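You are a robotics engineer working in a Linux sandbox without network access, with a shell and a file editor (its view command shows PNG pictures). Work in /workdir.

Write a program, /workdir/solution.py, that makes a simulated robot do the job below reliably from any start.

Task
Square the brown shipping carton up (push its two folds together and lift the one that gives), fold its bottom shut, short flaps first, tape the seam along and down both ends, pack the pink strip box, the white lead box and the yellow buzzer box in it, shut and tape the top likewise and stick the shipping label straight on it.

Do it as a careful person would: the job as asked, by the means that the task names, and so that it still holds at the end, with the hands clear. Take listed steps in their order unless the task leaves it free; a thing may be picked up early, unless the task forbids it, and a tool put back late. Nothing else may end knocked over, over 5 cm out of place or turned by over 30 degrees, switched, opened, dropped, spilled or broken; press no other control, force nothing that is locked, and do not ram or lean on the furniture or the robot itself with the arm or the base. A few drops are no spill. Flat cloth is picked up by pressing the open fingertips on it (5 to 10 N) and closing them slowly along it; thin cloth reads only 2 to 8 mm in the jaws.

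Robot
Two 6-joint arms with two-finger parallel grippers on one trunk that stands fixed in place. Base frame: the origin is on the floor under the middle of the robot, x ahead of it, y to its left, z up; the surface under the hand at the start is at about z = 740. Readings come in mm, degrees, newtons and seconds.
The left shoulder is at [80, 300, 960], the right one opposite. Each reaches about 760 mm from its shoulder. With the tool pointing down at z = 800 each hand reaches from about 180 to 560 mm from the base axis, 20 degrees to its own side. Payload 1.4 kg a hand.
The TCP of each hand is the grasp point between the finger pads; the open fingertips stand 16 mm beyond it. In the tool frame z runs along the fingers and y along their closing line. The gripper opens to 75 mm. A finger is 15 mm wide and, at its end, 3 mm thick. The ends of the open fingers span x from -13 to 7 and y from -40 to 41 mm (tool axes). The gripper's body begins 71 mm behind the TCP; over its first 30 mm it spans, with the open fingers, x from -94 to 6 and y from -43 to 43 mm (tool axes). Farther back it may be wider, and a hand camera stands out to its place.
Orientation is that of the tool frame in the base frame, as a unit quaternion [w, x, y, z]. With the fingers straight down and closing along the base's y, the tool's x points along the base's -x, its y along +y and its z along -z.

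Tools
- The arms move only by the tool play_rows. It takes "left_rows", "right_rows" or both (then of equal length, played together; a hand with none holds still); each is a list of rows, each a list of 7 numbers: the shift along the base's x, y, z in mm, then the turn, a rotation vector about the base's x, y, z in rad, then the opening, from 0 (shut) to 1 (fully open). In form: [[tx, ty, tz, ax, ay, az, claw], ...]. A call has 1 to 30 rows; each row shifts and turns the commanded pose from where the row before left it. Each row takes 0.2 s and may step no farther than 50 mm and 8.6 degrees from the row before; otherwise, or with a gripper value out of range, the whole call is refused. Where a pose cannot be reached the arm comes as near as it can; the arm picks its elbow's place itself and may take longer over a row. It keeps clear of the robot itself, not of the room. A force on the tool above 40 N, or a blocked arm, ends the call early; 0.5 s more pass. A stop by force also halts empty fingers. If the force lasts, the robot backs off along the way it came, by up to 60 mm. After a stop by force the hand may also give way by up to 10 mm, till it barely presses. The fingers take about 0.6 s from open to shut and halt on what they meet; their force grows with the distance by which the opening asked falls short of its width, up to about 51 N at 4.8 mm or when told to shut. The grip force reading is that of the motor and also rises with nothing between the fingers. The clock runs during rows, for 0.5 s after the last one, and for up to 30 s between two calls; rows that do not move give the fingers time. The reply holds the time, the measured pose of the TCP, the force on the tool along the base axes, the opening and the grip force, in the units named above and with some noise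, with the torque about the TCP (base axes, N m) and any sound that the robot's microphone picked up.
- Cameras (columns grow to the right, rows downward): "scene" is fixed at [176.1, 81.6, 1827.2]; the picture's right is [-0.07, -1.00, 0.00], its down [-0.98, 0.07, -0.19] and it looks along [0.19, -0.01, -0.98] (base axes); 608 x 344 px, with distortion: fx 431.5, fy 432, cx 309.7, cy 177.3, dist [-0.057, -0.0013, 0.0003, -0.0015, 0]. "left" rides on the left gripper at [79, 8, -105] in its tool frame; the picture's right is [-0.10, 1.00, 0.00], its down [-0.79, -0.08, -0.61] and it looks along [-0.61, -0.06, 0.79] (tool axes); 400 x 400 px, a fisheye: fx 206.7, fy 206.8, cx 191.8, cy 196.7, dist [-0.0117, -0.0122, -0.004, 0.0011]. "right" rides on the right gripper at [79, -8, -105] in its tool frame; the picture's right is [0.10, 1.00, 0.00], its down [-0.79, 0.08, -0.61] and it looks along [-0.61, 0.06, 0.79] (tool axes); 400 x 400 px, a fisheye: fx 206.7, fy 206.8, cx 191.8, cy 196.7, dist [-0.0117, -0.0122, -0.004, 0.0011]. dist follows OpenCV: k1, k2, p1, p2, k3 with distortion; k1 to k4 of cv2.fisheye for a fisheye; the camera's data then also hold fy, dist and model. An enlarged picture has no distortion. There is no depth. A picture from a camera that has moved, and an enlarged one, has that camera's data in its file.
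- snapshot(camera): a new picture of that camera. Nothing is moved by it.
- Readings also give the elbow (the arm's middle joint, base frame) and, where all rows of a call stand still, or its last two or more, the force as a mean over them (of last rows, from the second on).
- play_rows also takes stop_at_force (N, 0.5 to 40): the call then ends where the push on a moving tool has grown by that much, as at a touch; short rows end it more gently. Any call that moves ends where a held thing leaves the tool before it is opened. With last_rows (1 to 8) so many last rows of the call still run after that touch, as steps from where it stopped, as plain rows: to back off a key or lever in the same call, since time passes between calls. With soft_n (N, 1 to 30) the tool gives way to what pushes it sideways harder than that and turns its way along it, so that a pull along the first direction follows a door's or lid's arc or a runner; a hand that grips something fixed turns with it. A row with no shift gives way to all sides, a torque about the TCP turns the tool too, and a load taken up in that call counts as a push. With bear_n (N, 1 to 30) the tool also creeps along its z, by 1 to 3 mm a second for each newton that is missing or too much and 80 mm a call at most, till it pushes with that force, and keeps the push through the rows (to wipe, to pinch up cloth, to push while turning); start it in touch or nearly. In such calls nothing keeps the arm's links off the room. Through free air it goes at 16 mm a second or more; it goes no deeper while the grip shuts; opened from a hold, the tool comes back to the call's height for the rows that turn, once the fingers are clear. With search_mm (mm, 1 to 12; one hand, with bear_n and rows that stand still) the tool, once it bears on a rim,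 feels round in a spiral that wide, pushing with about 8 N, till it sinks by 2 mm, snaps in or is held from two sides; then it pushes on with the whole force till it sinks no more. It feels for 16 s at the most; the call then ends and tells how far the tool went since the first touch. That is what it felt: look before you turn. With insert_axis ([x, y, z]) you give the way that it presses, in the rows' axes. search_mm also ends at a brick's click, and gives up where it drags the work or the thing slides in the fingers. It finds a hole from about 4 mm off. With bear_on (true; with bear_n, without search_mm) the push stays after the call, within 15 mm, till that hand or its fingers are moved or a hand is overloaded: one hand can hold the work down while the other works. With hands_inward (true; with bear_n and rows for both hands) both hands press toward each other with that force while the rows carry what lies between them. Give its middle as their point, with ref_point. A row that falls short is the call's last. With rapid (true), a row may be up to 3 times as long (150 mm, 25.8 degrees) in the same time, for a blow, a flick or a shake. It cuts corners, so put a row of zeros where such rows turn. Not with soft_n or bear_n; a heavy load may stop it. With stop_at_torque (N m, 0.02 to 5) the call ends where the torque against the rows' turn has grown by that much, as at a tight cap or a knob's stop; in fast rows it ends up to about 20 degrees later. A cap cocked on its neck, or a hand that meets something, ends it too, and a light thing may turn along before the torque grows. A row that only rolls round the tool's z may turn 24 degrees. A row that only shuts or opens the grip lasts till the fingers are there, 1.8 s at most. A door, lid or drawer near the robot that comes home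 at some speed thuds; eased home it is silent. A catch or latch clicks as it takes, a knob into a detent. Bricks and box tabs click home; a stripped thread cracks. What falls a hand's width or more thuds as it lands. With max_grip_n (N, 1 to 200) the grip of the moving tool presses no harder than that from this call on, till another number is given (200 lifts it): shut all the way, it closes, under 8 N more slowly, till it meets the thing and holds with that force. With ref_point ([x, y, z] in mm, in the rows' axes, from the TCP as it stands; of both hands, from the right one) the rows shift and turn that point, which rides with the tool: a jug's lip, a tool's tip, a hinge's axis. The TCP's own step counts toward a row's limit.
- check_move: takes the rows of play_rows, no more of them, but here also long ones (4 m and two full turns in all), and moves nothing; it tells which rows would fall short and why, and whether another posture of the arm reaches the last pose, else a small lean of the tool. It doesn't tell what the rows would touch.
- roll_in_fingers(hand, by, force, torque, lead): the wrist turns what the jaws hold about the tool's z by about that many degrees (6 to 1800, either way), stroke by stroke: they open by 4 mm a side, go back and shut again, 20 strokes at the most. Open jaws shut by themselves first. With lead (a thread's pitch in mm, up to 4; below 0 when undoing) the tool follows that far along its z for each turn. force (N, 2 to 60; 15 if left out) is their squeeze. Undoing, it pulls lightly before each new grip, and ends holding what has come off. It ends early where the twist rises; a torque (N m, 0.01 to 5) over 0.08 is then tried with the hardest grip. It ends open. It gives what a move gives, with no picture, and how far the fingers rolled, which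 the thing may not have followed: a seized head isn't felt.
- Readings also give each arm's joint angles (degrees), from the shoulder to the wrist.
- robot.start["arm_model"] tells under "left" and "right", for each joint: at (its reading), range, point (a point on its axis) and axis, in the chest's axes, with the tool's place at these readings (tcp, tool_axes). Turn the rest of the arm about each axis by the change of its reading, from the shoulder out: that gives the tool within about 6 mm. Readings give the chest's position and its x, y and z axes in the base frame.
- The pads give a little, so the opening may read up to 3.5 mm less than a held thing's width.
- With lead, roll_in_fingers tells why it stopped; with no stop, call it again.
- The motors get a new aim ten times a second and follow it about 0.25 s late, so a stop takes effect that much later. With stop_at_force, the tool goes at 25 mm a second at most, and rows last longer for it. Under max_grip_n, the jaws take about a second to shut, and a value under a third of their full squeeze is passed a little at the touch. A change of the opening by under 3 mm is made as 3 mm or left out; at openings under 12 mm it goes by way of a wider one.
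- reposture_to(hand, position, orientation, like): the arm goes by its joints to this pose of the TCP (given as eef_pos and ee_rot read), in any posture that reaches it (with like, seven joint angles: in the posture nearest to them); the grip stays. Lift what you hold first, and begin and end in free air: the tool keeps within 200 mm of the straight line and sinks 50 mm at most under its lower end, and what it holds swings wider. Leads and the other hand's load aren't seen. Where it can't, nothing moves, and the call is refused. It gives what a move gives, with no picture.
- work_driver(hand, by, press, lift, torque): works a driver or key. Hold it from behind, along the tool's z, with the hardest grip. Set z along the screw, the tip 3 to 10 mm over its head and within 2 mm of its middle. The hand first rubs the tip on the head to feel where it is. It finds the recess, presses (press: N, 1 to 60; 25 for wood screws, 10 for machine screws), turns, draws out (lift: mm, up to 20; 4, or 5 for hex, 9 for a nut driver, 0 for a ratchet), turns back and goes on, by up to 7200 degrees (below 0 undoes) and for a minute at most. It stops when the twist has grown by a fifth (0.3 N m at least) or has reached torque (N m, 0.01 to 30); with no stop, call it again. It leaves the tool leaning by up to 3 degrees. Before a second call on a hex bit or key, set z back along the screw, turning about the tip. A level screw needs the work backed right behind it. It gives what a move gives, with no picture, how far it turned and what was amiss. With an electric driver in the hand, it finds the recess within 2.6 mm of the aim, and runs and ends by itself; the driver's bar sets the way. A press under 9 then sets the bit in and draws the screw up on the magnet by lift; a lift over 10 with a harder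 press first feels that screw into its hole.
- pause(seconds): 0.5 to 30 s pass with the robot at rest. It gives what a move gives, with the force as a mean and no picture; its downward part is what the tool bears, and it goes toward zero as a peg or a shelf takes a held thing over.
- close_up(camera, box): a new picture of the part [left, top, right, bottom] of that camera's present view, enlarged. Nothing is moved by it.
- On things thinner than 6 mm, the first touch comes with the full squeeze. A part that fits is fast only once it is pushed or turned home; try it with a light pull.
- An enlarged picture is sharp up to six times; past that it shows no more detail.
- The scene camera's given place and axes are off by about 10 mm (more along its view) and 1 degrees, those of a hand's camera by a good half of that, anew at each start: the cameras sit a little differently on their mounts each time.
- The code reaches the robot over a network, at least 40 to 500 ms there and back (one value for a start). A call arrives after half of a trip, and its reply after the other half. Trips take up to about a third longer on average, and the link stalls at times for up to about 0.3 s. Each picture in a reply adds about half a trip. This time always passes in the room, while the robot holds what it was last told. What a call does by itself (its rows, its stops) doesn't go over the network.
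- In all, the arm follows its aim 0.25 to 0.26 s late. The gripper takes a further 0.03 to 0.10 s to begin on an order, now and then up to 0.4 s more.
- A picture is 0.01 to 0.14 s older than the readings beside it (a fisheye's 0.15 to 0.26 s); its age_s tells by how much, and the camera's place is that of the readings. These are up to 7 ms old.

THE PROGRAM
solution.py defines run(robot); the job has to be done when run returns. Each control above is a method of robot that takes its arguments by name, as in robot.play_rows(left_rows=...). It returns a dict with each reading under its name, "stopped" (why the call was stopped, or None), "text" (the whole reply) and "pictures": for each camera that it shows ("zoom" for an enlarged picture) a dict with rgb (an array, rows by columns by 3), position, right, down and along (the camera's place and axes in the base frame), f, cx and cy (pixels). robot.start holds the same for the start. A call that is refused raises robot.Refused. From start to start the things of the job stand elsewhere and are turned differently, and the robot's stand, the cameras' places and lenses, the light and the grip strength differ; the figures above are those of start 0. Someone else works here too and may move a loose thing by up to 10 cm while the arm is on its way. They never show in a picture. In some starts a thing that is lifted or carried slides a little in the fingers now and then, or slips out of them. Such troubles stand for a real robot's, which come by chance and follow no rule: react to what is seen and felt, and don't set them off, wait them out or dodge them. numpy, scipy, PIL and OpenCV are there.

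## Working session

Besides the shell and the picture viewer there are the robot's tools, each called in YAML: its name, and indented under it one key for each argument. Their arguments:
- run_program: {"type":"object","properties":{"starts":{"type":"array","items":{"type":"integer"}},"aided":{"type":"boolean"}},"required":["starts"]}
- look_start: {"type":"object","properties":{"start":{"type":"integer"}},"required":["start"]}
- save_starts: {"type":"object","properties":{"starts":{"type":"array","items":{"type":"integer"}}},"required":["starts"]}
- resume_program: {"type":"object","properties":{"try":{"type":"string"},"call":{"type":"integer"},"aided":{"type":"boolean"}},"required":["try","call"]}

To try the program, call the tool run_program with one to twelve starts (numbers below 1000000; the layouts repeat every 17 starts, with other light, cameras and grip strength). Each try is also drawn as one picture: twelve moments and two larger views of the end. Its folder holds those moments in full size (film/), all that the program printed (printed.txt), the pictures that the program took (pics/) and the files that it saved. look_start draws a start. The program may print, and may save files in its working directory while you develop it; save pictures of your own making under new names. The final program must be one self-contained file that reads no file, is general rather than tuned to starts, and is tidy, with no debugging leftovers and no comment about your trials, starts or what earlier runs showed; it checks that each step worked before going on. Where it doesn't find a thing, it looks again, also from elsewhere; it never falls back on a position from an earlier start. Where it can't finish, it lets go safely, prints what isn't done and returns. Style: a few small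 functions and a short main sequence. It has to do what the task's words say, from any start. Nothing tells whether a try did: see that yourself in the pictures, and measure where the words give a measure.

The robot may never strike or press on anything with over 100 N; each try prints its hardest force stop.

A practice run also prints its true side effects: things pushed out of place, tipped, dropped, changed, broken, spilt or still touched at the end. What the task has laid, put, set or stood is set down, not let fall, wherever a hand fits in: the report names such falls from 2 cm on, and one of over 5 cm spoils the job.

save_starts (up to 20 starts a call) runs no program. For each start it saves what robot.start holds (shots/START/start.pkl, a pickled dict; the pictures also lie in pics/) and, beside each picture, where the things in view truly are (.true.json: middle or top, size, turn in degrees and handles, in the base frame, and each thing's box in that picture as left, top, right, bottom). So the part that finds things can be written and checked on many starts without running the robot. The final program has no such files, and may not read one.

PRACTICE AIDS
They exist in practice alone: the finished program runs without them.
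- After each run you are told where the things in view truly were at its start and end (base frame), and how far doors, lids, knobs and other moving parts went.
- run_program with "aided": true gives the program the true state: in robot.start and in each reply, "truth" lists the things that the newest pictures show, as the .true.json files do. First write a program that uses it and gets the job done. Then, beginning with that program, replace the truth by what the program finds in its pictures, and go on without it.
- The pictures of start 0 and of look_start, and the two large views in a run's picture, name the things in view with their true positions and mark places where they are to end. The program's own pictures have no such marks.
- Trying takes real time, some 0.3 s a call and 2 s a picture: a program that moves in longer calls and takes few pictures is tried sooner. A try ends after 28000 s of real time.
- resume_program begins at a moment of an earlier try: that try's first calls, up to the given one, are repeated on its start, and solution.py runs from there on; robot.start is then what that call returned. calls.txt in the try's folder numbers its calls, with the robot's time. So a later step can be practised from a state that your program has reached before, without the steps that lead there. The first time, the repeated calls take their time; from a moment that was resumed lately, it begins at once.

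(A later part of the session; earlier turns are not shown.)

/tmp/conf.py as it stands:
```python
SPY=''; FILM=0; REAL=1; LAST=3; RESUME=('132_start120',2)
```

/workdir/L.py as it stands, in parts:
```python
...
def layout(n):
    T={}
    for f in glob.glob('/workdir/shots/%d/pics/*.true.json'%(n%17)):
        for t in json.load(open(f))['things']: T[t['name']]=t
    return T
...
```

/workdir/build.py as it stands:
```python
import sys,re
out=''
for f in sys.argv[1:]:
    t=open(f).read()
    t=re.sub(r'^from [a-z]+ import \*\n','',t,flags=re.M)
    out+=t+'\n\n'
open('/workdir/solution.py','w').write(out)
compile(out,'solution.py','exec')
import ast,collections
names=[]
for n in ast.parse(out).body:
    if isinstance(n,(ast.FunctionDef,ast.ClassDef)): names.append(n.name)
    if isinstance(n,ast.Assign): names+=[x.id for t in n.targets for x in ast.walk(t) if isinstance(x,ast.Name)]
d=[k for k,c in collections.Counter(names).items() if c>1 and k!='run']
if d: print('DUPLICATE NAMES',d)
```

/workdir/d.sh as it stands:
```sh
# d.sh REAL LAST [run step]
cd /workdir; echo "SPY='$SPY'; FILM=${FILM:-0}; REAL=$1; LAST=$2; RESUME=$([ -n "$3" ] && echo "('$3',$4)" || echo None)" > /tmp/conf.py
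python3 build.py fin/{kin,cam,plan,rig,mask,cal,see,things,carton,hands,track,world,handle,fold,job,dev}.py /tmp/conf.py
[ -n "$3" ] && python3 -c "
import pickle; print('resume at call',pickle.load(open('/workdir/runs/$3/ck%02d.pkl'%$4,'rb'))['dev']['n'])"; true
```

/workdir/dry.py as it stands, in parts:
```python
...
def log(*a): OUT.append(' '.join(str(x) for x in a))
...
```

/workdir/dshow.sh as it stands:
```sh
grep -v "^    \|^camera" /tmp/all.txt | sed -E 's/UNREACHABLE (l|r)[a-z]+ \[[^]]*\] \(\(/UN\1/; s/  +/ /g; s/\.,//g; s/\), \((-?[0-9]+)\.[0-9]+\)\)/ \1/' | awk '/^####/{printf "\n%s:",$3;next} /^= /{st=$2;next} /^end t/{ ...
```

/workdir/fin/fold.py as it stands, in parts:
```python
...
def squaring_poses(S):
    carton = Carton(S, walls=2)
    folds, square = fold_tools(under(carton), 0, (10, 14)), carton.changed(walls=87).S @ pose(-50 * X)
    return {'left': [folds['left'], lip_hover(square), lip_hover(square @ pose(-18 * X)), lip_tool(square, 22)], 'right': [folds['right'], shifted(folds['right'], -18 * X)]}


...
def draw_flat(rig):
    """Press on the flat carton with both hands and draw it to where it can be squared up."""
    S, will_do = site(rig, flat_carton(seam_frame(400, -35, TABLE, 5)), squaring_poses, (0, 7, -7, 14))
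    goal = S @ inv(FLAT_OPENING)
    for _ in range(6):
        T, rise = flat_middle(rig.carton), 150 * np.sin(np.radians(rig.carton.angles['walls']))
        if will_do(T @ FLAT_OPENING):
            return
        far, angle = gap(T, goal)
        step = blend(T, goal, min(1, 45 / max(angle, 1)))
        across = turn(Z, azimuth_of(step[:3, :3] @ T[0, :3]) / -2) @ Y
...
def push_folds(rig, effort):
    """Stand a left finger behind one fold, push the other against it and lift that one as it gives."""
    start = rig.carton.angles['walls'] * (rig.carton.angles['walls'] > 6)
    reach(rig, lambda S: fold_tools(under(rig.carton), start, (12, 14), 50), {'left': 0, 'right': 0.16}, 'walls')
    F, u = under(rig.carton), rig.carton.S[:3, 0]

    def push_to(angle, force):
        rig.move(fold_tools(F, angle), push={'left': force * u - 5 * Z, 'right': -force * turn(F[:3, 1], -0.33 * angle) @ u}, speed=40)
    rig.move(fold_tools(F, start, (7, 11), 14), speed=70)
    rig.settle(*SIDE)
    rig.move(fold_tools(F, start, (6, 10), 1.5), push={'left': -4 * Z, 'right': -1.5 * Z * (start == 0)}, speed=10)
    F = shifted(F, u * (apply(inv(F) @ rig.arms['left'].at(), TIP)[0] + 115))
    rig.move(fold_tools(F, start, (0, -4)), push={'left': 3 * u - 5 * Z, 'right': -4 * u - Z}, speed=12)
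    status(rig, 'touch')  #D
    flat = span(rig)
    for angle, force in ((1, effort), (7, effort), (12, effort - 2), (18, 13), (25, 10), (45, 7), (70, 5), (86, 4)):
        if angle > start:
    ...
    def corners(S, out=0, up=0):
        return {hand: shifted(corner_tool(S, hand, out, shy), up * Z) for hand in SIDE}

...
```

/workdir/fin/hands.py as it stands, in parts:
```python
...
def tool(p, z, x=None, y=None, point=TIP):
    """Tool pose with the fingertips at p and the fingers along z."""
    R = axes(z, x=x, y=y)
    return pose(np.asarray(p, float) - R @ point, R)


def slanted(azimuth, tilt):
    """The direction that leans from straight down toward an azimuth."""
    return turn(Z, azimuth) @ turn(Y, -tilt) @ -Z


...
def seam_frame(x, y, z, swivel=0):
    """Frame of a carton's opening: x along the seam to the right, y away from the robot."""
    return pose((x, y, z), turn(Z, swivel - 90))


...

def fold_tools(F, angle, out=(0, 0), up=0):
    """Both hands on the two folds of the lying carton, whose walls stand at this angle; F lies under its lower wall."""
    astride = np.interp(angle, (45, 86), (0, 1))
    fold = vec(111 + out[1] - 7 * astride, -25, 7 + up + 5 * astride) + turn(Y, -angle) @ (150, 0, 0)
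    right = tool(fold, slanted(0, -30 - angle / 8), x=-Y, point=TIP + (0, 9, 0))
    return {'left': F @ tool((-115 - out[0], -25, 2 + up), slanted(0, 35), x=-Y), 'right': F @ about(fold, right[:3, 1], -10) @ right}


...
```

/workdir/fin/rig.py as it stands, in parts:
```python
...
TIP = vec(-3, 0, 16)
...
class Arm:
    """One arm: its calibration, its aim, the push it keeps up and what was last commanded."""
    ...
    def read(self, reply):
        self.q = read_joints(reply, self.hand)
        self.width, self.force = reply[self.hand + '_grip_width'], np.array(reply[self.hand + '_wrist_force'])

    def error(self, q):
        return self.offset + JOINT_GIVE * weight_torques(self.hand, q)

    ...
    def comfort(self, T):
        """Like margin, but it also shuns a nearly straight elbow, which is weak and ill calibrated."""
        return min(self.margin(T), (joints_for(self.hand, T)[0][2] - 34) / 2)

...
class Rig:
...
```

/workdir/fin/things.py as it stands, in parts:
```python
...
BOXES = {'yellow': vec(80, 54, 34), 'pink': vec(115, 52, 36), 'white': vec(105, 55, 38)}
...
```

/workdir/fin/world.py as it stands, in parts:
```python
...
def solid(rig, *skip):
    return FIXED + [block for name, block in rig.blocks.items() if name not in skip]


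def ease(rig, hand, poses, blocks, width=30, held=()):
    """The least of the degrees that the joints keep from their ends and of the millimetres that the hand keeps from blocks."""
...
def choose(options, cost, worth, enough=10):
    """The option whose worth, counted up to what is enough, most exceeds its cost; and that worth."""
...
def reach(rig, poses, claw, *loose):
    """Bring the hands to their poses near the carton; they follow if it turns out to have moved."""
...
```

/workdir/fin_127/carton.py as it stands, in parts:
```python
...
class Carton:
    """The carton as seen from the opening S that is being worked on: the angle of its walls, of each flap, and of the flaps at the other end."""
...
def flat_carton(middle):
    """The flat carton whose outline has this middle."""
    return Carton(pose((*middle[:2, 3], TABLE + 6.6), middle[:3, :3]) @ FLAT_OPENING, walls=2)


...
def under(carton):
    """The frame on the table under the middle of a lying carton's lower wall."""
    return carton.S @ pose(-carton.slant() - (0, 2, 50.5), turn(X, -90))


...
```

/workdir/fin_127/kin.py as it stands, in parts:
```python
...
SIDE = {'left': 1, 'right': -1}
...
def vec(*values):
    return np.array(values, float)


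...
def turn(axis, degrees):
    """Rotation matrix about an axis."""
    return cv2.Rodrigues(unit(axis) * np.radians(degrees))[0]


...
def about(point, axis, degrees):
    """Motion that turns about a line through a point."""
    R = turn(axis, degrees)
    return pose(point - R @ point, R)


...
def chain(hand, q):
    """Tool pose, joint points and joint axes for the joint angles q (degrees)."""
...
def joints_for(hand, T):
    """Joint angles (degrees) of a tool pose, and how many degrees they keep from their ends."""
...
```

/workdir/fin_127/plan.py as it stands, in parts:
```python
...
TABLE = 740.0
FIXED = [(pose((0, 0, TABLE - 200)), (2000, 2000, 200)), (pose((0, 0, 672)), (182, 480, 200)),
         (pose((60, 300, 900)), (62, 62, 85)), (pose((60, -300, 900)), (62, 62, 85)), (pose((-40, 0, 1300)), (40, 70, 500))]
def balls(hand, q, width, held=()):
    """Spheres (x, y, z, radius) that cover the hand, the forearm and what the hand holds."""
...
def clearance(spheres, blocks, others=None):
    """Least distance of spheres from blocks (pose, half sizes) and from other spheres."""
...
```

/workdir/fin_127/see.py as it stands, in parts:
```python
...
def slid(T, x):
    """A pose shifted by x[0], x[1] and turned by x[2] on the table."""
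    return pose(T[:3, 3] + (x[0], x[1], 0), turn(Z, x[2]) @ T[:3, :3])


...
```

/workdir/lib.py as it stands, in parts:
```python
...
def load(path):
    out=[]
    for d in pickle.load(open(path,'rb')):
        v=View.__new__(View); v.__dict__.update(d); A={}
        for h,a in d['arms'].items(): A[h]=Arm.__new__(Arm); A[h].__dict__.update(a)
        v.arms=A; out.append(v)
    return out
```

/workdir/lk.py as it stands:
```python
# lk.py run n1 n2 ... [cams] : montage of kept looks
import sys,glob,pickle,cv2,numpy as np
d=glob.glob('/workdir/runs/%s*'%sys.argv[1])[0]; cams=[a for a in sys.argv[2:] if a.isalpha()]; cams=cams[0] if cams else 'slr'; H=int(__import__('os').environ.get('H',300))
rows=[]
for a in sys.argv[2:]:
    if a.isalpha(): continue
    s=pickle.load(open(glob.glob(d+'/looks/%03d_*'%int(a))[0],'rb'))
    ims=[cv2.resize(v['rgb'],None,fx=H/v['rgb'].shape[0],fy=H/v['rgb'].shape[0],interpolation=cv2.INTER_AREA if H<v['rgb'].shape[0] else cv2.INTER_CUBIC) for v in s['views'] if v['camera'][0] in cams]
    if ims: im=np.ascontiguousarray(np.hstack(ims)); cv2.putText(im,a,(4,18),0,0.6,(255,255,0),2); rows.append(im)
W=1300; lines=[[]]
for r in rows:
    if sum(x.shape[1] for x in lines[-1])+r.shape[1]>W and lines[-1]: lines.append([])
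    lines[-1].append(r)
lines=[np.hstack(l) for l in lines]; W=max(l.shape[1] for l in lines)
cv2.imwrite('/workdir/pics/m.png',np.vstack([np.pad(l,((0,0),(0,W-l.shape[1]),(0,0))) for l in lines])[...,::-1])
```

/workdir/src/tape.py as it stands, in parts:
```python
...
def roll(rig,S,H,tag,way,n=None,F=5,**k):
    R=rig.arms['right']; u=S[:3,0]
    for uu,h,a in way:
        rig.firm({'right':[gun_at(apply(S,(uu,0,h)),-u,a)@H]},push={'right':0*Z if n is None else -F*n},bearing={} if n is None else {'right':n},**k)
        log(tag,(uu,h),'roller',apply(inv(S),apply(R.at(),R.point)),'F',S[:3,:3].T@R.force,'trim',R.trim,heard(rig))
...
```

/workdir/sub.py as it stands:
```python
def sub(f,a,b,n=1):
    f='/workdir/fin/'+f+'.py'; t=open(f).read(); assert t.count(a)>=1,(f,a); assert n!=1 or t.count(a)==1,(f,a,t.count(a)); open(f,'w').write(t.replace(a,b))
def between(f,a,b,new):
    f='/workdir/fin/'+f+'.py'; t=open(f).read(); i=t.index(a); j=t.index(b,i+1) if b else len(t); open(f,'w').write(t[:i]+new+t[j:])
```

```bash
cd /workdir && awk '/== 1 /,/== 2 /' runs/132_start134/log.txt | grep -v "score\|  span\|arrived\|grip t" | cut -c1-170 | sed -n 48,90p; head -3 runs/132_start134/log.txt | cut -c1-400; grep "^edge" runs/132_start134/log.txt; for s in 15 32 49 66 83 100 117; do f=$(ls -d runs/1[123]?_start$s 2>/dev/null| tail -1); [ -n "$f" ] && { echo $f; grep -m1 "^site" $f/log.txt; grep "touch t.* r at" $f/log.txt | cut -c1-130; }; done; H=420 python3 lk.py 132_start134 10 slr
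```

```text
   #18 t337 slr [284.4 -33.7 745.6] yaw 6.0 tip 0 w=1 n=0 f=0 l=0 r=0 fit 0.38 | off [ 0.3 -0.8] 0.0  tip 0
site (-60, 0, 0) worth -3
   #19 t345 slr [284.4 -32.5 747.4] yaw 6.0 tip 0 w=3 n=0 f=0 l=0 r=0 fit 0.31 | off [0.3 0.4] 0.0  tip 0
STOP stopped in row 8 (right hand): the force on the tool passed its limit at 40 N (the readings are from after the stop); the commanded pose is now the measured one [] [
   touch t353 l at [275.1 179.1 755.3] err [0. 0. 0.] 0.0deg F [-0.5  1.3  1.9] w 0.0
   touch t353 r at [ 316.9 -233.8  759.1] err [0. 0. 0.] 0.0deg F [-1.3  0.8  2.2] w 12.1
   squared t366 l at [297.1 163.4 761.7] err [ 12.6 -16.6   6.6] 5.7deg F [ 0.6 -2.1  3.8] w 0.0
   squared t366 r at [303.3 -68.3 907.3] err [-5.4  5.9 -0. ] 2.1deg F [-0.9 -2.3 -0.7] w 12.1
   left off t369 l at [281.4 212.6 762. ] err [  1.6 -12.2   6.9] 4.3deg F [-0.8 -2.7  2.5] w 0.0
   left off t369 r at [300.1 -83.7 880.9] err [ -8.6  -9.5 -23.4] 5.2deg F [-0.5  0.1  1.2] w 12.1
   #20 t372 slr [269.8  36.7 746.5] yaw 5.2 tip 0 w=2 n=0 f=0 l=0 r=0 fit 0.29 | off [ 0.4 -0.8] 0.1  tip 0
   #21 t376 slr [269.3  37.  746.8] yaw 5.1 tip 0 w=2 n=0 f=0 l=0 r=0 fit 0.37 | off [-0.  -0.5] -0.1  tip 0
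MISHAP the carton did not square up call 317 
   #22 t388 s [270.1  37.9 742.2] yaw 5.0 tip 0 w=-1 n=0 f=0 l=0 r=0 fit 0.43 | off [0.9 0.4] -0.0  tip 0
   #23 t390 gun [ 346. -433.] -1 err [-0.9  2.1] 0.1 ['s', 'r']
   #24 t390 label [ 462. -288.] 1 err [0.4 1.4] 0.2 ['s', 'r']
   #25 t390 yellow [412. 383.] 95 err [-0.  -1.3] -1.1 ['s', 'l']
   #26 t390 pink [357. 474.] -0 err [ 0.6 -2.8] -0.1 ['s', 'l']
   #27 t390 white [242. 372.] 60 err [ 1.7 -0.7] -0.4 ['s', 'l']
site (-60, 0, 0) worth -2
   #28 t402 slr [270.   37.2 744.9] yaw 5.0 tip 0 w=1 n=0 f=0 l=0 r=0 fit 0.31 | off [ 0.7 -0.3] -0.1  tip 0
   drawn t412 l at [330.3  63.3 767.6] err [-5.8  1.5  0.8] 2.1deg F [-0.3 -1.   5. ] w 0.0
   drawn t412 r at [ 337.7 -129.9  768.5] err [1.8 1.4 1.7] 0.9deg F [ 3.8 -0.4  6.2] w 0.0
   #29 t416 slr [290.2 -38.1 744.6] yaw 6.5 tip 0 w=0 n=0 f=0 l=0 r=0 fit 0.25 | off [ 0.2 -1.4] -0.2  tip 0
   #30 t423 slr [289.9 -36.2 748. ] yaw 6.6 tip 0 w=3 n=0 f=0 l=0 r=0 fit 0.27 | off [-0.   0.6] 0.0  tip 0
   touch t432 l at [287.2 172.  754.6] err [-1.3 -0.  -0.5] 0.4deg F [-1.4  1.5  6.7] w 0.0
   touch t432 r at [ 330. -239.  774.] err [ -1.2 -16.8  18.3] 5.0deg F [-11.2 -14.3  22.3] w 12.1
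   squared t444 l at [293.3 155.2 761.1] err [  4.8 -16.8   6. ] 5.6deg F [-0.5 -1.5  3.3] w 0.0
   squared t444 r at [309.8 -75.3 907.9] err [-5.3  6.7  0.6] 2.4deg F [-0.3  0.  -1.7] w 12.1
   left off t447 l at [283.2 203.5 761.3] err [ -0.2 -13.3   6.2] 4.4deg F [-0.7 -2.8  2.2] w 0.0
   left off t447 r at [308.4 -90.4 884.3] err [ -6.7  -8.4 -20. ] 4.5deg F [-0.3 -0.2  1.9] w 12.1
   #31 t450 slr [283.5  12.5 745.3] yaw 8.1 tip 0 w=1 n=0 f=0 l=0 r=0 fit 0.30 | off [ 0.9 -0.8] 0.0  tip 0
   #32 t454 slr [282.8  12.9 746.3] yaw 8.0 tip 0 w=2 n=0 f=0 l=0 r=0 fit 0.35 | off [ 0.2 -0.5] -0.2  tip 0
site (-60, 0, 0) worth -2
   #33 t464 slr [283.4  12.9 744.8] yaw 8.0 tip 0 w=1 n=0 f=0 l=0 r=0 fit 0.32 | off [ 0.8 -0.5] -0.1  tip 0
   drawn t474 l at [318.9  67.  767.8] err [-19.6   5.3   1. ] 5.0deg F [1.1 0.  6.9] w 0.0
   drawn t474 r at [ 340.1 -126.4  768.7] err [6.7 4.9 1.9] 2.4deg F [-1.2 -0.6  5.1] w 0.0
   #34 t477 slr [285.7 -37.5 744.5] yaw 11.1 tip 0 w=0 n=0 f=0 l=0 r=0 fit 0.26 | off [-0.4 -1.2] -0.1  tip 0
   #35 t483 slr [286.7 -36.6 744.1] yaw 11.1 tip 0 w=0 n=0 f=0 l=0 r=0 fit 0.31 | off [ 0.7 -0.3] -0.1  tip 0
   drawn t492 l at [341.4  63.6 767.1] err [0.3 2.  0.3] 0.9deg F [-1.4  3.   6.3] w 0.0
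   drawn t492 r at [ 329.2 -133.1  768.2] err [-1.7 -1.9  1.4] 0.5deg F [1.2 0.6 7.4] w 0.0
   #36 t496 slr [291.7 -37.  744.9] yaw 2.7 tip 0 w=1 n=0 f=0 l=0 r=0 fit 0.32 | off [ 0.8 -0.7] -0.1  tip 0
   #37 t504 slr [291.  -36.  747.6] yaw 2.8 tip 0 w=3 n=0 f=0 l=0 r=0 fit 0.30 | off [0.  0.4] -0.0  tip 0
== 0 survey call 0 t0
cal 11121 11181 4087 scene 551 rms 0.65 [300  99  87  27  14  24 111 119 190 147  92  74 125 194  68 188 110 119  23 176 144 177 184  63 101 133 278  64 255 169 195  37]
cal [  2.02  -0.32  -0.13   1.63  -3.62   0.35  -4.09  -2.52  -5.     0.13   0.38   0.45   0.88  -0.9    0.14  -0.73   0.2   -2.62   3.66   2.78  19.41  -0.34  -0.19  -0.51  11.96  -1.58 -18.21  -1.06   0.9    1.13]
edge 165 wall 605 flat [303. -61.] -121 err [-1.1 -2.8] -0.1|gun [ 347. -432.] -1 err [0.1 2.8] 0.2|label [ 461. -288.] 1 err [0.  2.1] 0.4|yellow [412. 383.] 96 err [ 0.  -0.9] -0.4|pink [357. 252.] 144 err [ 0.  -0.7] -0.5|white [210. 365.] 61 err [ 1.  -0.5] -0.4
runs/119_start32
site (-70, -20, 0) worth -3
   touch t238 r at [ 285.4 -257.5  768. ] err [ -3.2 -24.   12.3] 0.7deg F [-0.6 -1.2  1.3] w 12.1
   touch t294 r at [ 288.8 -240.7  768.9] err [  0.8 -25.2  13.2] 0.4deg F [ 0.7 -1.1  1.8] w 12.1
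   touch t374 r at [ 289.2 -241.8  768.5] err [  1.3 -22.7  12.8] 0.5deg F [ 1.1 -0.2  0.2] w 12.1
   touch t499 r at [ 312.1 -234.3  759.3] err [-6.2  4.1  3.7] 0.7deg F [ 0.1 -2.5  1.3] w 11.9
runs/124_start49
site (-60, 0, 0) worth -3
   touch t274 r at [ 309.7 -229.4  759. ] err [0. 0. 0.] 0.0deg F [ 0.5  0.2 -0.3] w 12.1
   touch t387 r at [ 321.  -212.2  771.8] err [ -3.4 -17.8  16.2] 6.0deg F [-13.9 -14.9  28.4] w 12.1
runs/126_start66
site (-60, 0, 0) worth -2
   touch t330 r at [ 318.  -239.6  759.2] err [ -4.6 -22.3   3.5] 4.9deg F [  0.7 -15.6  13.9] w 12.6
runs/127_start83
runs/129_start100
site (-70, -20, 0) worth -3
runs/130_start117
site (-60, 0, 0) worth -3
   touch t223 r at [ 306.1 -242.1  760.1] err [ -1.  -22.9   4.4] 5.3deg F [ -3.6 -19.4  22.4] w 12.6
```

View /workdir/pics/m.png

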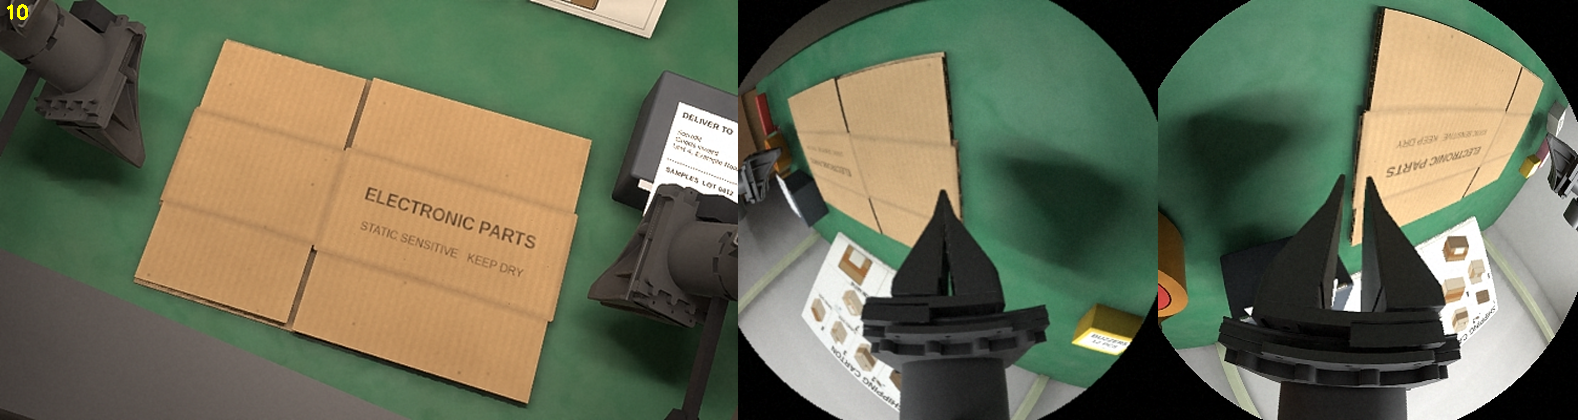

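```bash
cd /workdir && cat L.py | head -40; cat > /tmp/s15.py <<'E'
import os,pickle
os.environ['MODS']='kin cam plan rig mask cal see things carton hands track world handle fold job'; exec(open('/workdir/L.py').read())
s=pickle.load(open('/workdir/runs/132_start134/ck01.pkl','rb'))
rig=Rig.__new__(Rig); rig.__dict__.update(s['rig']); rig.arms={}
for h in SIDE:
    a=Arm.__new__(Arm); a.__dict__.update(s['arms'][h]); rig.arms[h]=a
blocks=solid(rig,'carton',*BOXES); print(rig.edge,{k:(b[0][:3,3].round(),np.round(b[1])) for k,b in rig.blocks.items()})
usual=flat_carton(seam_frame(400,-35,TABLE,5))
def parts(c):
    S=slid(usual.S,c); o=[]
    rim=np.vstack([a+(np.roll(a,1,0)-a)*s for a in Carton(S,**usual.angles).corners() for s in (0,.5)])
    o.append(min(clearance(np.c_[rim,np.zeros(len(rim))],blocks[1:])-4,rim[:,0].mean()-rig.edge-70))
    for h,P in squaring_poses(S).items():
        for T in P:
            sp=balls(h,joints_for(h,T)[0],30)
            o.append((round(rig.arms[h].comfort(T)),round(min(clearance(sp,blocks[1:])+6,clearance(sp[4:],blocks[:1])+6))))
    return o
if __name__=='__main__':
  for c in [(-60,0,0),(-60,40,0),(-60,80,0),(-40,60,0),(-40,80,0),(-20,80,0),(-20,100,0),(0,100,0),(-60,0,-7),(-60,0,-14),(-40,0,-14),(-40,40,-14),(-40,40,-21),(-20,60,-14),(-20,60,-21)]: print(c,parts(c))
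E
python3 /tmp/s15.py
```

```text
import sys,pickle,glob,json,os,time,re,types
def log(*a): print(*a)
for _f in os.environ.get('MODS','kin cam plan rig mask cal see things carton hands').split():
    if os.path.exists('/workdir/fin/%s.py'%_f): exec(compile(re.sub(r'^from [a-z]+ import \*$','',open('/workdir/fin/%s.py'%_f).read(),flags=re.M),'/workdir/fin/%s.py'%_f,'exec'))
np.set_printoptions(precision=2,suppress=True,linewidth=200)
_l=open('/workdir/lib.py').read(); exec(_l[_l.index('def lastrun'):_l.index('HP=')]); exec(_l[_l.index('def load'):])
def layout(n):
    T={}
    for f in glob.glob('/workdir/shots/%d/pics/*.true.json'%(n%17)):
        for t in json.load(open(f))['things']: T[t['name']]=t
    return T
def things(V): return {t['name']:t for v in V for t in v.truth or []}
def fake_rig(V):
    r=Rig.__new__(Rig); r.arms={h:copy.copy(a) for h,a in V[0].arms.items()}; r.scene_shift=np.eye(4); r.blocks={}
    r.robot=types.SimpleNamespace(start={'pictures':{'scene':{'position':next(v for v in V if v.camera=='scene').given[:3,3]}}}); return r
def calviews(d):
    V=load(d+'/cal.pkl'); Ts,P,errs,sh=pickle.load(open(d+'/fit.pkl','rb')); rig=fake_rig(V); rig.scene_shift=sh
    for v in V:
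        for h,a in v.arms.items(): a.offset,a.mount=errs[h]
        rig.correct(v)
    G=pose(R=turn(Z,(errs['left'][0][0]+errs['right'][0][0])/2))
    return V,P,G
CAL=sorted(glob.glob('/workdir/runs/09[89]_*')+['/workdir/runs/097_start%d'%n for n in (1,5,8)],key=lambda d:int(d.split('start')[1]))
def look(run,n):
    s=pickle.load(open(glob.glob('/workdir/runs/%s*/looks/%03d_*'%(run,n))[0],'rb')); V=[]
    for d in s['views']:
        v=View.__new__(View); v.__dict__.update(d); v.arms={}
        for h,a in d['arms'].items(): v.arms[h]=Arm.__new__(Arm); v.arms[h].__dict__.update(a)
        V.append(v)
    s['views']=V; return s
165.0 {'wall': (array([   0., 1105., 1000.]), array([2000,  500, 1000])), 'leaflet': (array([740.,  25., 800.]), array([100., 235., 180.])), 'gun': (array([ 347., -432.,  769.]), array([154.,  62.,  29.])), 'label': (array([ 474., -288.,  776.]), array([71., 59., 39.])), 'yellow': (array([412., 383., 757.]), array([40., 27., 17.])), 'pink': (array([357., 252., 758.]), array([58., 26., 18.])), 'white': (array([210., 365., 759.]), array([52., 28., 19.])), 'carton': (array([304., -59., 747.]), array([189.,   7., 130.]))}
(-60, 0, 0) [np.float64(10.691034068761326), (37, 11), (6, 12), (4, 3), (3, 14), (43, -3), (39, 12)]
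(-60, 40, 0) [np.float64(10.691034068761326), (38, 11), (2, -1), (1, -19), (-5, -5), (41, -4), (37, 11)]
(-60, 80, 0) [np.float64(10.691034068761326), (41, 11), (1, -24), (3, -29), (-13, -10), (41, -5), (36, 10)]
(-40, 60, 0) [np.float64(30.691034068761326), (45, 20), (-3, -5), (-2, -22), (-10, -9), (46, -16), (41, -6)]
(-40, 80, 0) [np.float64(30.691034068761326), (46, 20), (-3, -24), (-2, -29), (-14, -10), (46, -16), (41, -7)]
(-20, 80, 0) [np.float64(50.691034068761326), (45, 20), (-7, -24), (-19, -29), (-13, -11), (45, -16), (47, -16)]
(-20, 100, 0) [np.float64(50.691034068761326), (44, 20), (-23, -29), (-47, -40), (-15, -28), (45, -1), (47, 2)]
(0, 100, 0) [np.float64(44.97541645665899), (41, 20), (-15, -29), (-39, -37), (-14, -12), (42, -1), (44, -1)]
(-60, 0, -7) [np.float64(-3.255373869734804), (46, 20), (-2, 9), (-5, 7), (-1, -4), (34, 6), (29, -12)]
(-60, 0, -14) [np.float64(-18.56426450097763), (41, 20), (-9, -1), (-10, -18), (-4, -12), (24, -26), (20, -44)]
(-40, 0, -14) [np.float64(-18.56426450097763), (38, 20), (-9, -1), (-10, -18), (-1, -11), (28, -6), (24, -24)]
(-40, 40, -14) [np.float64(17.377823282346384), (37, 20), (-9, -29), (-15, -29), (-10, -12), (26, -6), (22, -24)]
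(-40, 40, -21) [np.float64(-1.4796118402969967), (31, 20), (-8, -17), (-6, -12), (-4, -9), (16, -35), (12, -53)]
(-20, 60, -14) [np.float64(34.496366084628136), (34, 20), (-9, -26), (-7, -24), (-8, -10), (30, 14), (26, -4)]
(-20, 60, -21) [np.float64(18.52038815970303), (27, 20), (-4, 3), (-1, 8), (-1, -1), (21, -15), (16, -33)]
```

```bash
cd /workdir && cat > /tmp/s15b.py <<'E'
exec(open('/tmp/s15.py').read().split("if __name__")[0])
T=layout(15); print({k:T[k] for k in ('label feeder','shipping label')})
a=rig.arms['right']
for l in open('/workdir/runs/132_start134/trace.txt'):
    if int(l.split()[0]) in range(186,195) and '| r q' in l:
        p=l.split('| r q')[1]; q=np.array(p.split('[')[1].split(']')[0].split(),float); print(l.split('|')[0],p[:130].strip())
        qq=q+a.error(q); b=balls('right',qq,12); d=[clearance(b[i:i+1],[rig.blocks['label']]) for i in range(len(b))]; k=np.argmin(d)
        print('    tcp',chain('right',qq)[0][:3,3].round(),'ball',k,b[k].round(),'%.0f'%d[k])
E
python3 /tmp/s15b.py; ls runs/132_start134/film | head -20
```

```text
165.0 {'wall': (array([   0., 1105., 1000.]), array([2000,  500, 1000])), 'leaflet': (array([740.,  25., 800.]), array([100., 235., 180.])), 'gun': (array([ 347., -432.,  769.]), array([154.,  62.,  29.])), 'label': (array([ 474., -288.,  776.]), array([71., 59., 39.])), 'yellow': (array([412., 383., 757.]), array([40., 27., 17.])), 'pink': (array([357., 252., 758.]), array([58., 26., 18.])), 'white': (array([210., 365., 759.]), array([52., 28., 19.])), 'carton': (array([304., -59., 747.]), array([189.,   7., 130.]))}
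{'label feeder': {'name': 'label feeder', 'centre': [486.0, -293.0, 777.0], 'size': [120.0, 118.0, 75.0], 'yaw': -90.0, 'tilt': 0, 'foot_top_z': [740.0, 815.0], 'box': [-5, 192, 47, 244]}, 'shipping label': {'name': 'shipping label', 'centre': [460.0, -293.0, 815.0], 'size': [76.0, 114.0, 0.0], 'yaw': -90.0, 'tilt': 0, 'foot_top_z': [814.0, 816.0], 'box': [-7, 200, 24, 234]}}
188 t231.1 3 move<push_folds<square_up  [ -6.1  25.9 131.6  19.7  30.7  -4.3] trail [ 0.5  1.8  0.7 -2.8 -0.5  0.6] F [  -3.6   -2.6   11.2  -50.  -113.   -45. ] w 11.6
    tcp [ 320. -243.  773.] ball 11 [ 386. -297.  833.   20.] 5
189 t232.0 1 settle<push_folds<square_up  [ -6.1  26.  131.6  19.6  30.8  -4.1] trail [ 0.6  2.5 -0.8 -4.1  0.9  0.4] F [  -9.5   -2.7   13.4  -53.  -129.   -67. ] w 11.7
    tcp [ 320. -243.  773.] ball 11 [ 386. -297.  832.   20.] 5
190 t232.8 1 settle<push_folds<square_up  [ -6.3  26.2 131.5  19.7  31.3  -4.4] trail [ 1.   3.  -0.9 -4.2  0.7 -0.4] F [ -13.1   -3.2   15.7  -72.  -185.   -99. ] w 11.6
    tcp [ 320. -242.  773.] ball 11 [ 386. -297.  832.   20.] 4
191 t233.7 1 settle<push_folds<square_up  [ -6.2  26.2 131.5  19.7  31.3  -4.5] trail [ 1.2  3.5 -0.9 -4.2 -0.9 -0.3] F [ -12.9   -3.5   19.   -71.  -191.  -104. ] w 11.6
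    tcp [ 320. -242.  773.] ball 11 [ 386. -297.  832.   20.] 4
192 t235.7 7 move<push_folds<square_up  [ -6.3  26.1 132.2  18.2  31.2  -4.4] trail [ 0.9  4.4  0.6 -4.5 -1.7  0.6] F [ -11.3   -3.7   24.3 -119.  -276.  -121. ] w 11.1
    tcp [ 321. -243.  771.] ball 11 [ 386. -298.  831.   20.] 4
193 t238.5 11 move<push_folds<square_up  [ -3.6  24.6 134.2  13.6  28.1   4.1] trail [ 4.   3.3  0.8 -3.5  4.9 -1. ] F [ -10.5  -14.9   21.4  -65.  -237.  -178. ] w 12.2
    tcp [ 325. -233.  770.] ball 11 [ 386. -291.  832.   20.] 4
194 t239.8 5 move<push_to<push_folds  [ -2.4  24.8 134.2  13.3  31.9   4.2] trail [ 4.8  2.9 -0.2  2.6 18.8  0.3] F [ -1.   -1.2   2.5 -23.  -50.  -24. ] w 11.9 g 0 st
    tcp [ 324. -218.  775.] ball 11 [ 386. -278.  833.   20.] 5
00_0s.png
01_46s.png
02_133s.png
03_208s.png
04_321s.png
05_491s.png
06_750s.png
07_862s.png
08_1061s.png
09_1305s.png
10_1490s.png
11_1590s.png
```

```bash
cd /workdir && cat > /tmp/s15c.py <<'E'
exec(open('/tmp/s15.py').read().split("if __name__")[0])
def ft(F, angle, out=(0, 0), up=0,lean=10,yy=-25):
    astride = np.interp(angle, (45, 86), (0, 1))
    fold = vec(111 + out[1] - 7 * astride, yy, 7 + up + 5 * astride) + turn(Y, -angle) @ (150, 0, 0)
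    right = tool(fold, slanted(0, -30 - angle / 8), x=-Y, point=TIP + (0, 9, 0))
    return {'left': F @ tool((-115 - out[0], yy, 2 + up), slanted(0, 35), x=-Y), 'right': F @ about(fold, right[:3, 1], -lean) @ right}
for c in [(-60,0,0),(-50,0,0),(-50,-20,0),(-60,0,-4)]:
  for lean,yy in ((10,-25),(10,-40),(16,-25),(16,-36),(22,-25),(22,-36)):
    S=slid(usual.S,c); F=under(Carton(S,walls=2)); o=[]
    for ang in (0,20,45,86):
        T=ft(F,ang,(10,14) if ang==0 else (0,0),0,lean,yy)['right']; sp=balls('right',joints_for('right',T)[0],12)
        o.append((round(rig.arms['right'].comfort(T)),round(clearance(sp,[rig.blocks['label']])),round(clearance(sp,FIXED[1:]))))
    T=ft(F,0,(10,14),0,lean,yy)['left']; sp=balls('left',joints_for('left',T)[0],0)
    print(c,lean,yy,o,'left',round(rig.arms['left'].comfort(T)),round(clearance(sp,FIXED[1:])))
E
python3 /tmp/s15c.py | tail -24; bash dall.sh >/dev/null; grep -o "site ([^)]*) worth -\?[0-9]*" /tmp/all.txt | head -0; cat dall.sh; cut -c1-200 /tmp/all.txt | head -20
```

```text
(-60, 0, 0) 10 -25 [(43, -8, 33), (44, 32, 31), (46, 75, 54), (46, 140, 85)] left 37 5
(-60, 0, 0) 10 -40 [(40, 3, 18), (40, 37, 17), (43, 83, 45), (45, 142, 80)] left 33 -10
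(-60, 0, 0) 16 -25 [(36, 3, 22), (37, 39, 20), (39, 79, 40), (42, 144, 73)] left 37 5
(-60, 0, 0) 16 -36 [(34, 13, 11), (34, 44, 9), (37, 86, 33), (39, 146, 70)] left 34 -6
(-60, 0, 0) 22 -25 [(30, 14, 12), (30, 47, 11), (33, 81, 26), (36, 148, 61)] left 37 5
(-60, 0, 0) 22 -36 [(27, 25, 1), (28, 53, 0), (30, 90, 20), (33, 151, 59)] left 34 -6
(-50, 0, 0) 10 -25 [(46, -17, 43), (47, 27, 41), (46, 69, 61), (45, 139, 89)] left 39 15
(-50, 0, 0) 10 -40 [(42, -4, 28), (43, 33, 27), (45, 77, 51), (47, 140, 83)] left 35 0
(-50, 0, 0) 16 -25 [(39, -6, 32), (39, 34, 30), (42, 71, 46), (44, 142, 76)] left 39 15
(-50, 0, 0) 16 -36 [(36, 4, 21), (37, 39, 19), (39, 79, 39), (41, 144, 72)] left 36 4
(-50, 0, 0) 22 -25 [(32, 5, 22), (32, 40, 21), (35, 73, 33), (38, 145, 64)] left 39 15
(-50, 0, 0) 22 -36 [(29, 15, 11), (30, 47, 10), (32, 81, 25), (35, 148, 61)] left 36 4
(-50, -20, 0) 10 -25 [(47, -17, 43), (47, 27, 41), (46, 66, 61), (46, 132, 89)] left 39 15
(-50, -20, 0) 10 -40 [(44, -4, 28), (44, 33, 27), (46, 78, 51), (47, 133, 83)] left 35 0
(-50, -20, 0) 16 -25 [(41, -6, 32), (41, 34, 30), (43, 66, 46), (43, 135, 76)] left 39 15
(-50, -20, 0) 16 -36 [(38, 4, 21), (38, 40, 19), (40, 76, 39), (41, 137, 72)] left 36 4
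(-50, -20, 0) 22 -25 [(34, 5, 22), (34, 41, 21), (36, 67, 33), (37, 139, 64)] left 39 15
(-50, -20, 0) 22 -36 [(31, 16, 11), (31, 48, 10), (33, 76, 25), (35, 141, 61)] left 36 4
(-60, 0, -4) 10 -25 [(38, 8, 14), (39, 39, 14), (41, 82, 44), (45, 139, 82)] left 43 24
(-60, 0, -4) 10 -40 [(34, 22, -1), (35, 48, -1), (38, 90, 38), (41, 142, 78)] left 39 9
(-60, 0, -4) 16 -25 [(31, 21, 3), (32, 48, 3), (35, 88, 31), (39, 144, 70)] left 43 24
(-60, 0, -4) 16 -36 [(28, 31, -8), (29, 55, -8), (32, 96, 27), (36, 147, 68)] left 40 13
(-60, 0, -4) 22 -25 [(24, 33, -6), (25, 58, -6), (28, 90, 18), (33, 149, 59)] left 43 24
(-60, 0, -4) 22 -36 [(22, 44, -17), (22, 65, -17), (26, 100, 16), (31, 152, 58)] left 40 13
cd /workdir; (python3 dry.py 0 1 2 3 4 5 6 7 8 > /tmp/a.txt &  python3 dry.py 9 10 11 12 13 14 15 16 > /tmp/b.txt; wait); cat /tmp/a.txt /tmp/b.txt | sed 's/np.float64//; s/array//' | grep -v "^    " | cut -c1-110 > /tmp/all.txt
bash dshow.sh
#### layout 0 edge 209 wall 654 foot [610. 146.]
= erect cpu 1 t 78
parking pink (0, 0, 0, 0) 10
site (0, 20, 14) worth 8
site (-10, 0, 0) worth 10
= fold_bottom_short_flaps cpu 0 t 132
site (-10, 0, 0) worth 10
site (-10, 0, 0) worth 10
= fold_long_flaps cpu 0 t 179
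site (0, 0, 0) worth 10
= tape_seam cpu 2 t 325
site (0, 0, 0) worth 10
shy 0
turning grip 25 10
gun stand (0, -40, 60) -115 -> 10
turning grip 25 10
camera left (-40, 62, 0, 230) 10 1.00
camera right (80, 50, 0, 230) 10 0.71
= turn_over cpu 1 t 375
site (0, 0, 0) worth 10
```

```bash
cd /workdir && python3 - <<'E'
from sub import *
sub('hands','def fold_tools(F, angle, out=(0, 0), up=0):','def fold_tools(F, angle, lean, out=(0, 0), up=0):')
sub('hands',"about(fold, right[:3, 1], -10) @ right}","about(fold, right[:3, 1], -np.interp(angle, (10, 45), (lean, 10))) @ right}")
sub('fold',"fold_tools(under(carton), 0, (10, 14))","fold_tools(under(carton), 0, 15, (10, 14))")
sub('fold',"""    reach(rig, lambda S: fold_tools(under(rig.carton), start, (12, 14), 50)""","""    lean = choose(range(10, 26, 3), lambda a: 0.1 * a, lambda a: ease(rig, 'right', [fold_tools(under(rig.carton), 0, a, (0, out))['right'] for out in (14, -10)], solid(rig, 'carton'), 12), 14)[0]
    log('lean', lean)  #D
    reach(rig, lambda S: fold_tools(under(rig.carton), start, lean, (12, 14), 50)""")
sub('fold',"fold_tools(F, angle)","fold_tools(F, angle, lean)")
sub('fold',"fold_tools(F, start, ","fold_tools(F, start, lean, ",0)
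sub('fold',"squaring_poses, (0, 7, -7, 14))","squaring_poses, (0, -3, 7, -7, 14))")
E
grep -n fold_tools fin/*.py | cut -c1-120; bash dall.sh | grep -o "FAIL[^;]*\|UNREACH[^;]*\|TIGHT[^;]*\|Error.*"; awk '/####/{printf "\n%s %s: ",$2,$3} /= erect/{e=1;next} /= fold_bottom/{e=0} e&&/^site|^lean/{printf "%s; ",$0}' /tmp/all.txt; echo; bash d.sh 1 2 132_start134 1
```

```text
fin/fold.py:12:    folds, square = fold_tools(under(carton), 0, 15, (10, 14)), carton.changed(walls=87).S @ pose(-50 * X
fin/fold.py:61:    lean = choose(range(10, 26, 3), lambda a: 0.1 * a, lambda a: ease(rig, 'right', [fold_tools(under(rig
fin/fold.py:63:    reach(rig, lambda S: fold_tools(under(rig.carton), start, lean, (12, 14), 50), {'left': 0, 'right': 0
fin/fold.py:67:        rig.move(fold_tools(F, angle, lean), push={'left': force * u - 5 * Z, 'right': -force * turn(F[:3
fin/fold.py:68:    rig.move(fold_tools(F, start, lean, (7, 11), 14), speed=70)
fin/fold.py:70:    rig.move(fold_tools(F, start, lean, (6, 10), 1.5), push={'left': -4 * Z, 'right': -1.5 * Z * (start =
fin/fold.py:72:    rig.move(fold_tools(F, start, lean, (0, -4)), push={'left': 3 * u - 5 * Z, 'right': -4 * u - Z}, spee
fin/hands.py:51:def fold_tools(F, angle, lean, out=(0, 0), up=0):

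layout 0: site (10, 20, 14) worth 10; lean 16; site (-10, 0, 0) worth 10; 
layout 1: site (-30, 0, 7) worth 9; lean 16; site (-10, 0, 0) worth 10; 
layout 2: site (0, -20, 7) worth 10; lean 10; site (10, 20, 0) worth 8; 
layout 3: site (0, -20, 7) worth 10; lean 10; site (10, 20, 0) worth 8; 
layout 4: site (-60, -40, 0) worth 9; lean 10; site (-10, 0, 0) worth 10; 
layout 5: site (0, -20, 7) worth 10; lean 10; site (-10, 0, 0) worth 10; 
layout 6: site (0, -20, 7) worth 10; lean 10; site (-10, 0, 0) worth 10; 
layout 7: site (-60, -40, 0) worth 9; lean 10; site (-10, 0, 0) worth 10; 
layout 8: site (0, -20, 7) worth 10; lean 10; site (-10, 0, 0) worth 10; 
layout 9: site (-60, -40, 0) worth 9; lean 10; site (-10, 0, 0) worth 10; 
layout 10: site (0, -20, 7) worth 10; lean 10; site (-10, 0, 0) worth 10; 
layout 11: site (-30, -60, 0) worth 10; lean 13; site (-10, 0, 0) worth 10; 
layout 12: site (0, -20, 7) worth 10; lean 10; site (-10, 0, 0) worth 10; 
layout 13: site (-10, -20, 7) worth 10; lean 10; site (-10, 0, 0) worth 10; 
layout 14: site (0, -20, 7) worth 10; lean 10; site (-10, 0, 0) worth 10; 
layout 15: site (-60, 0, 0) worth 3; lean 22; site (-10, 0, 0) worth 10; 
layout 16: site (-10, -20, 7) worth 10; lean 10; site (-10, 0, 0) worth 10; 
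resume at call 88
```

resume_program:
  try: "132_start134"
  call: 88
  aided: true

```text
start 134: the program ran to its end; ended at 356 s after 227 calls; force stops 0; side effects: ship carton back bottom is still touched; picture: runs/137_start134/film.png
truly, at the start (base frame, mm): pink strip box middle [366.0, 252.0, 758.0], turned 144.0 degrees; brown shipping carton inside top [311.0, 31.0, 818.0], turned -122.0 degrees; white lead box middle [220.0, 367.0, 759.0], turned -120.0 degrees; yellow buzzer box middle [423.0, 382.0, 757.0], turned 95.0 degrees; shipping label middle [460.0, -293.0, 815.0], turned -90.0 degrees; red tape gun middle [344.0, -436.0, 769.0], turned -2.0 degrees; brown shipping carton left bottom flap middle [295.0, 82.0, 748.0], turned to 0.0 degrees (shut 90.0, open 0.0); brown shipping carton front bottom flap middle [273.0, 54.0, 742.0], turned to 0.0 degrees (shut 90.0, open 0.0); brown shipping carton left wall middle [367.0, 38.0, 748.0], turned to 2.0 degrees (shut 90.0, open 0.0); label feeder middle [486.0, -293.0, 777.0], turned -90.0 degrees; brown shipping carton right top flap middle [325.0, -194.0, 744.0], turned to -0.0 degrees (shut 90.0, open 0.0); brown shipping carton back top flap middle [346.0, -166.0, 751.0], turned to 0.0 degrees (shut 90.0, open 0.0); brown shipping carton left top flap middle [440.0, -7.0, 748.0], turned to 0.0 degrees (shut 90.0, open 0.0); brown shipping carton right wall middle [252.0, -150.0, 744.0], turned to 2.0 degrees (shut 90.0, open 0.0); brown shipping carton front top flap middle [425.0, -39.0, 742.0], turned to 0.0 degrees (shut 90.0, open 0.0); brown shipping carton back wall middle [271.0, -120.0, 751.0], turned to 178.0 degrees (shut 90.0, open 0.0)
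truly, at the end (base frame, mm): brown shipping carton middle [289.0, -29.0, 866.0], turned -92.0 degrees; pink strip box middle [367.0, 475.0, 758.0], turned 179.0 degrees; brown shipping carton inside top [365.0, -31.0, 911.0], turned -92.0 degrees; white lead box middle [248.0, 370.0, 759.0], turned -121.0 degrees; yellow buzzer box middle [423.0, 382.0, 757.0], turned 95.0 degrees; shipping label middle [460.0, -293.0, 815.0], turned -90.0 degrees; brown shipping carton left bottom flap middle [366.0, 44.0, 933.0], turned to 59.2 degrees (shut 90.0, open 0.0); brown shipping carton back bottom flap middle [443.0, -42.0, 955.0], turned to -2.1 degrees (shut 90.0, open 0.0); brown shipping carton right bottom flap middle [365.0, -113.0, 930.0], turned to 64.1 degrees (shut 90.0, open 0.0); brown shipping carton left wall middle [369.0, 77.0, 867.0], turned to 86.6 degrees (shut 90.0, open 0.0); brown shipping carton right wall middle [362.0, -147.0, 867.0], turned to 86.6 degrees (shut 90.0, open 0.0); brown shipping carton back wall middle [442.0, -42.0, 867.0], turned to 93.4 degrees (shut 90.0, open 0.0); brown shipping carton front bottom flap middle [288.0, -29.0, 955.0], turned to -0.8 degrees (shut 90.0, open 0.0); brown shipping carton left top flap middle [369.0, 77.0, 782.0], turned to 0.0 degrees (shut 90.0, open 0.0); brown shipping carton right top flap middle [362.0, -147.0, 782.0], turned to 0.0 degrees (shut 90.0, open 0.0); brown shipping carton back top flap middle [442.0, -42.0, 778.0], turned to -0.6 degrees (shut 90.0, open 0.0)
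truly, parts that move: brown shipping carton left bottom flap turns from 90 (shut) to 0 (open) degrees: 0 at the start, 0 to 115.1 on the way, 59.2 at the end; brown shipping carton front bottom flap turns from 90 (shut) to 0 (open) degrees: 0 at the start, -0.8 to 0.1 on the way, -0.8 at the end; brown shipping carton left wall turns from 90 (shut) to 0 (open) degrees: 2 at the start, 2 to 118.8 on the way, 86.6 at the end; brown shipping carton right top flap turns from 90 (shut) to 0 (open) degrees: -0 at the start, -0 to -0 on the way, 0 at the end; brown shipping carton back top flap turns from 90 (shut) to 0 (open) degrees: 0 at the start, -1 to 0.4 on the way, -0.6 at the end; brown shipping carton left top flap turns from 90 (shut) to 0 (open) degrees: 0 at the start, 0 to 0 on the way, 0 at the end; brown shipping carton right wall turns from 90 (shut) to 0 (open) degrees: 2 at the start, 2 to 118.8 on the way, 86.6 at the end; brown shipping carton front top flap turns from 90 (shut) to 0 (open) degrees: 0 at the start, 0 to 1.6 on the way, 1.3 at the end
```

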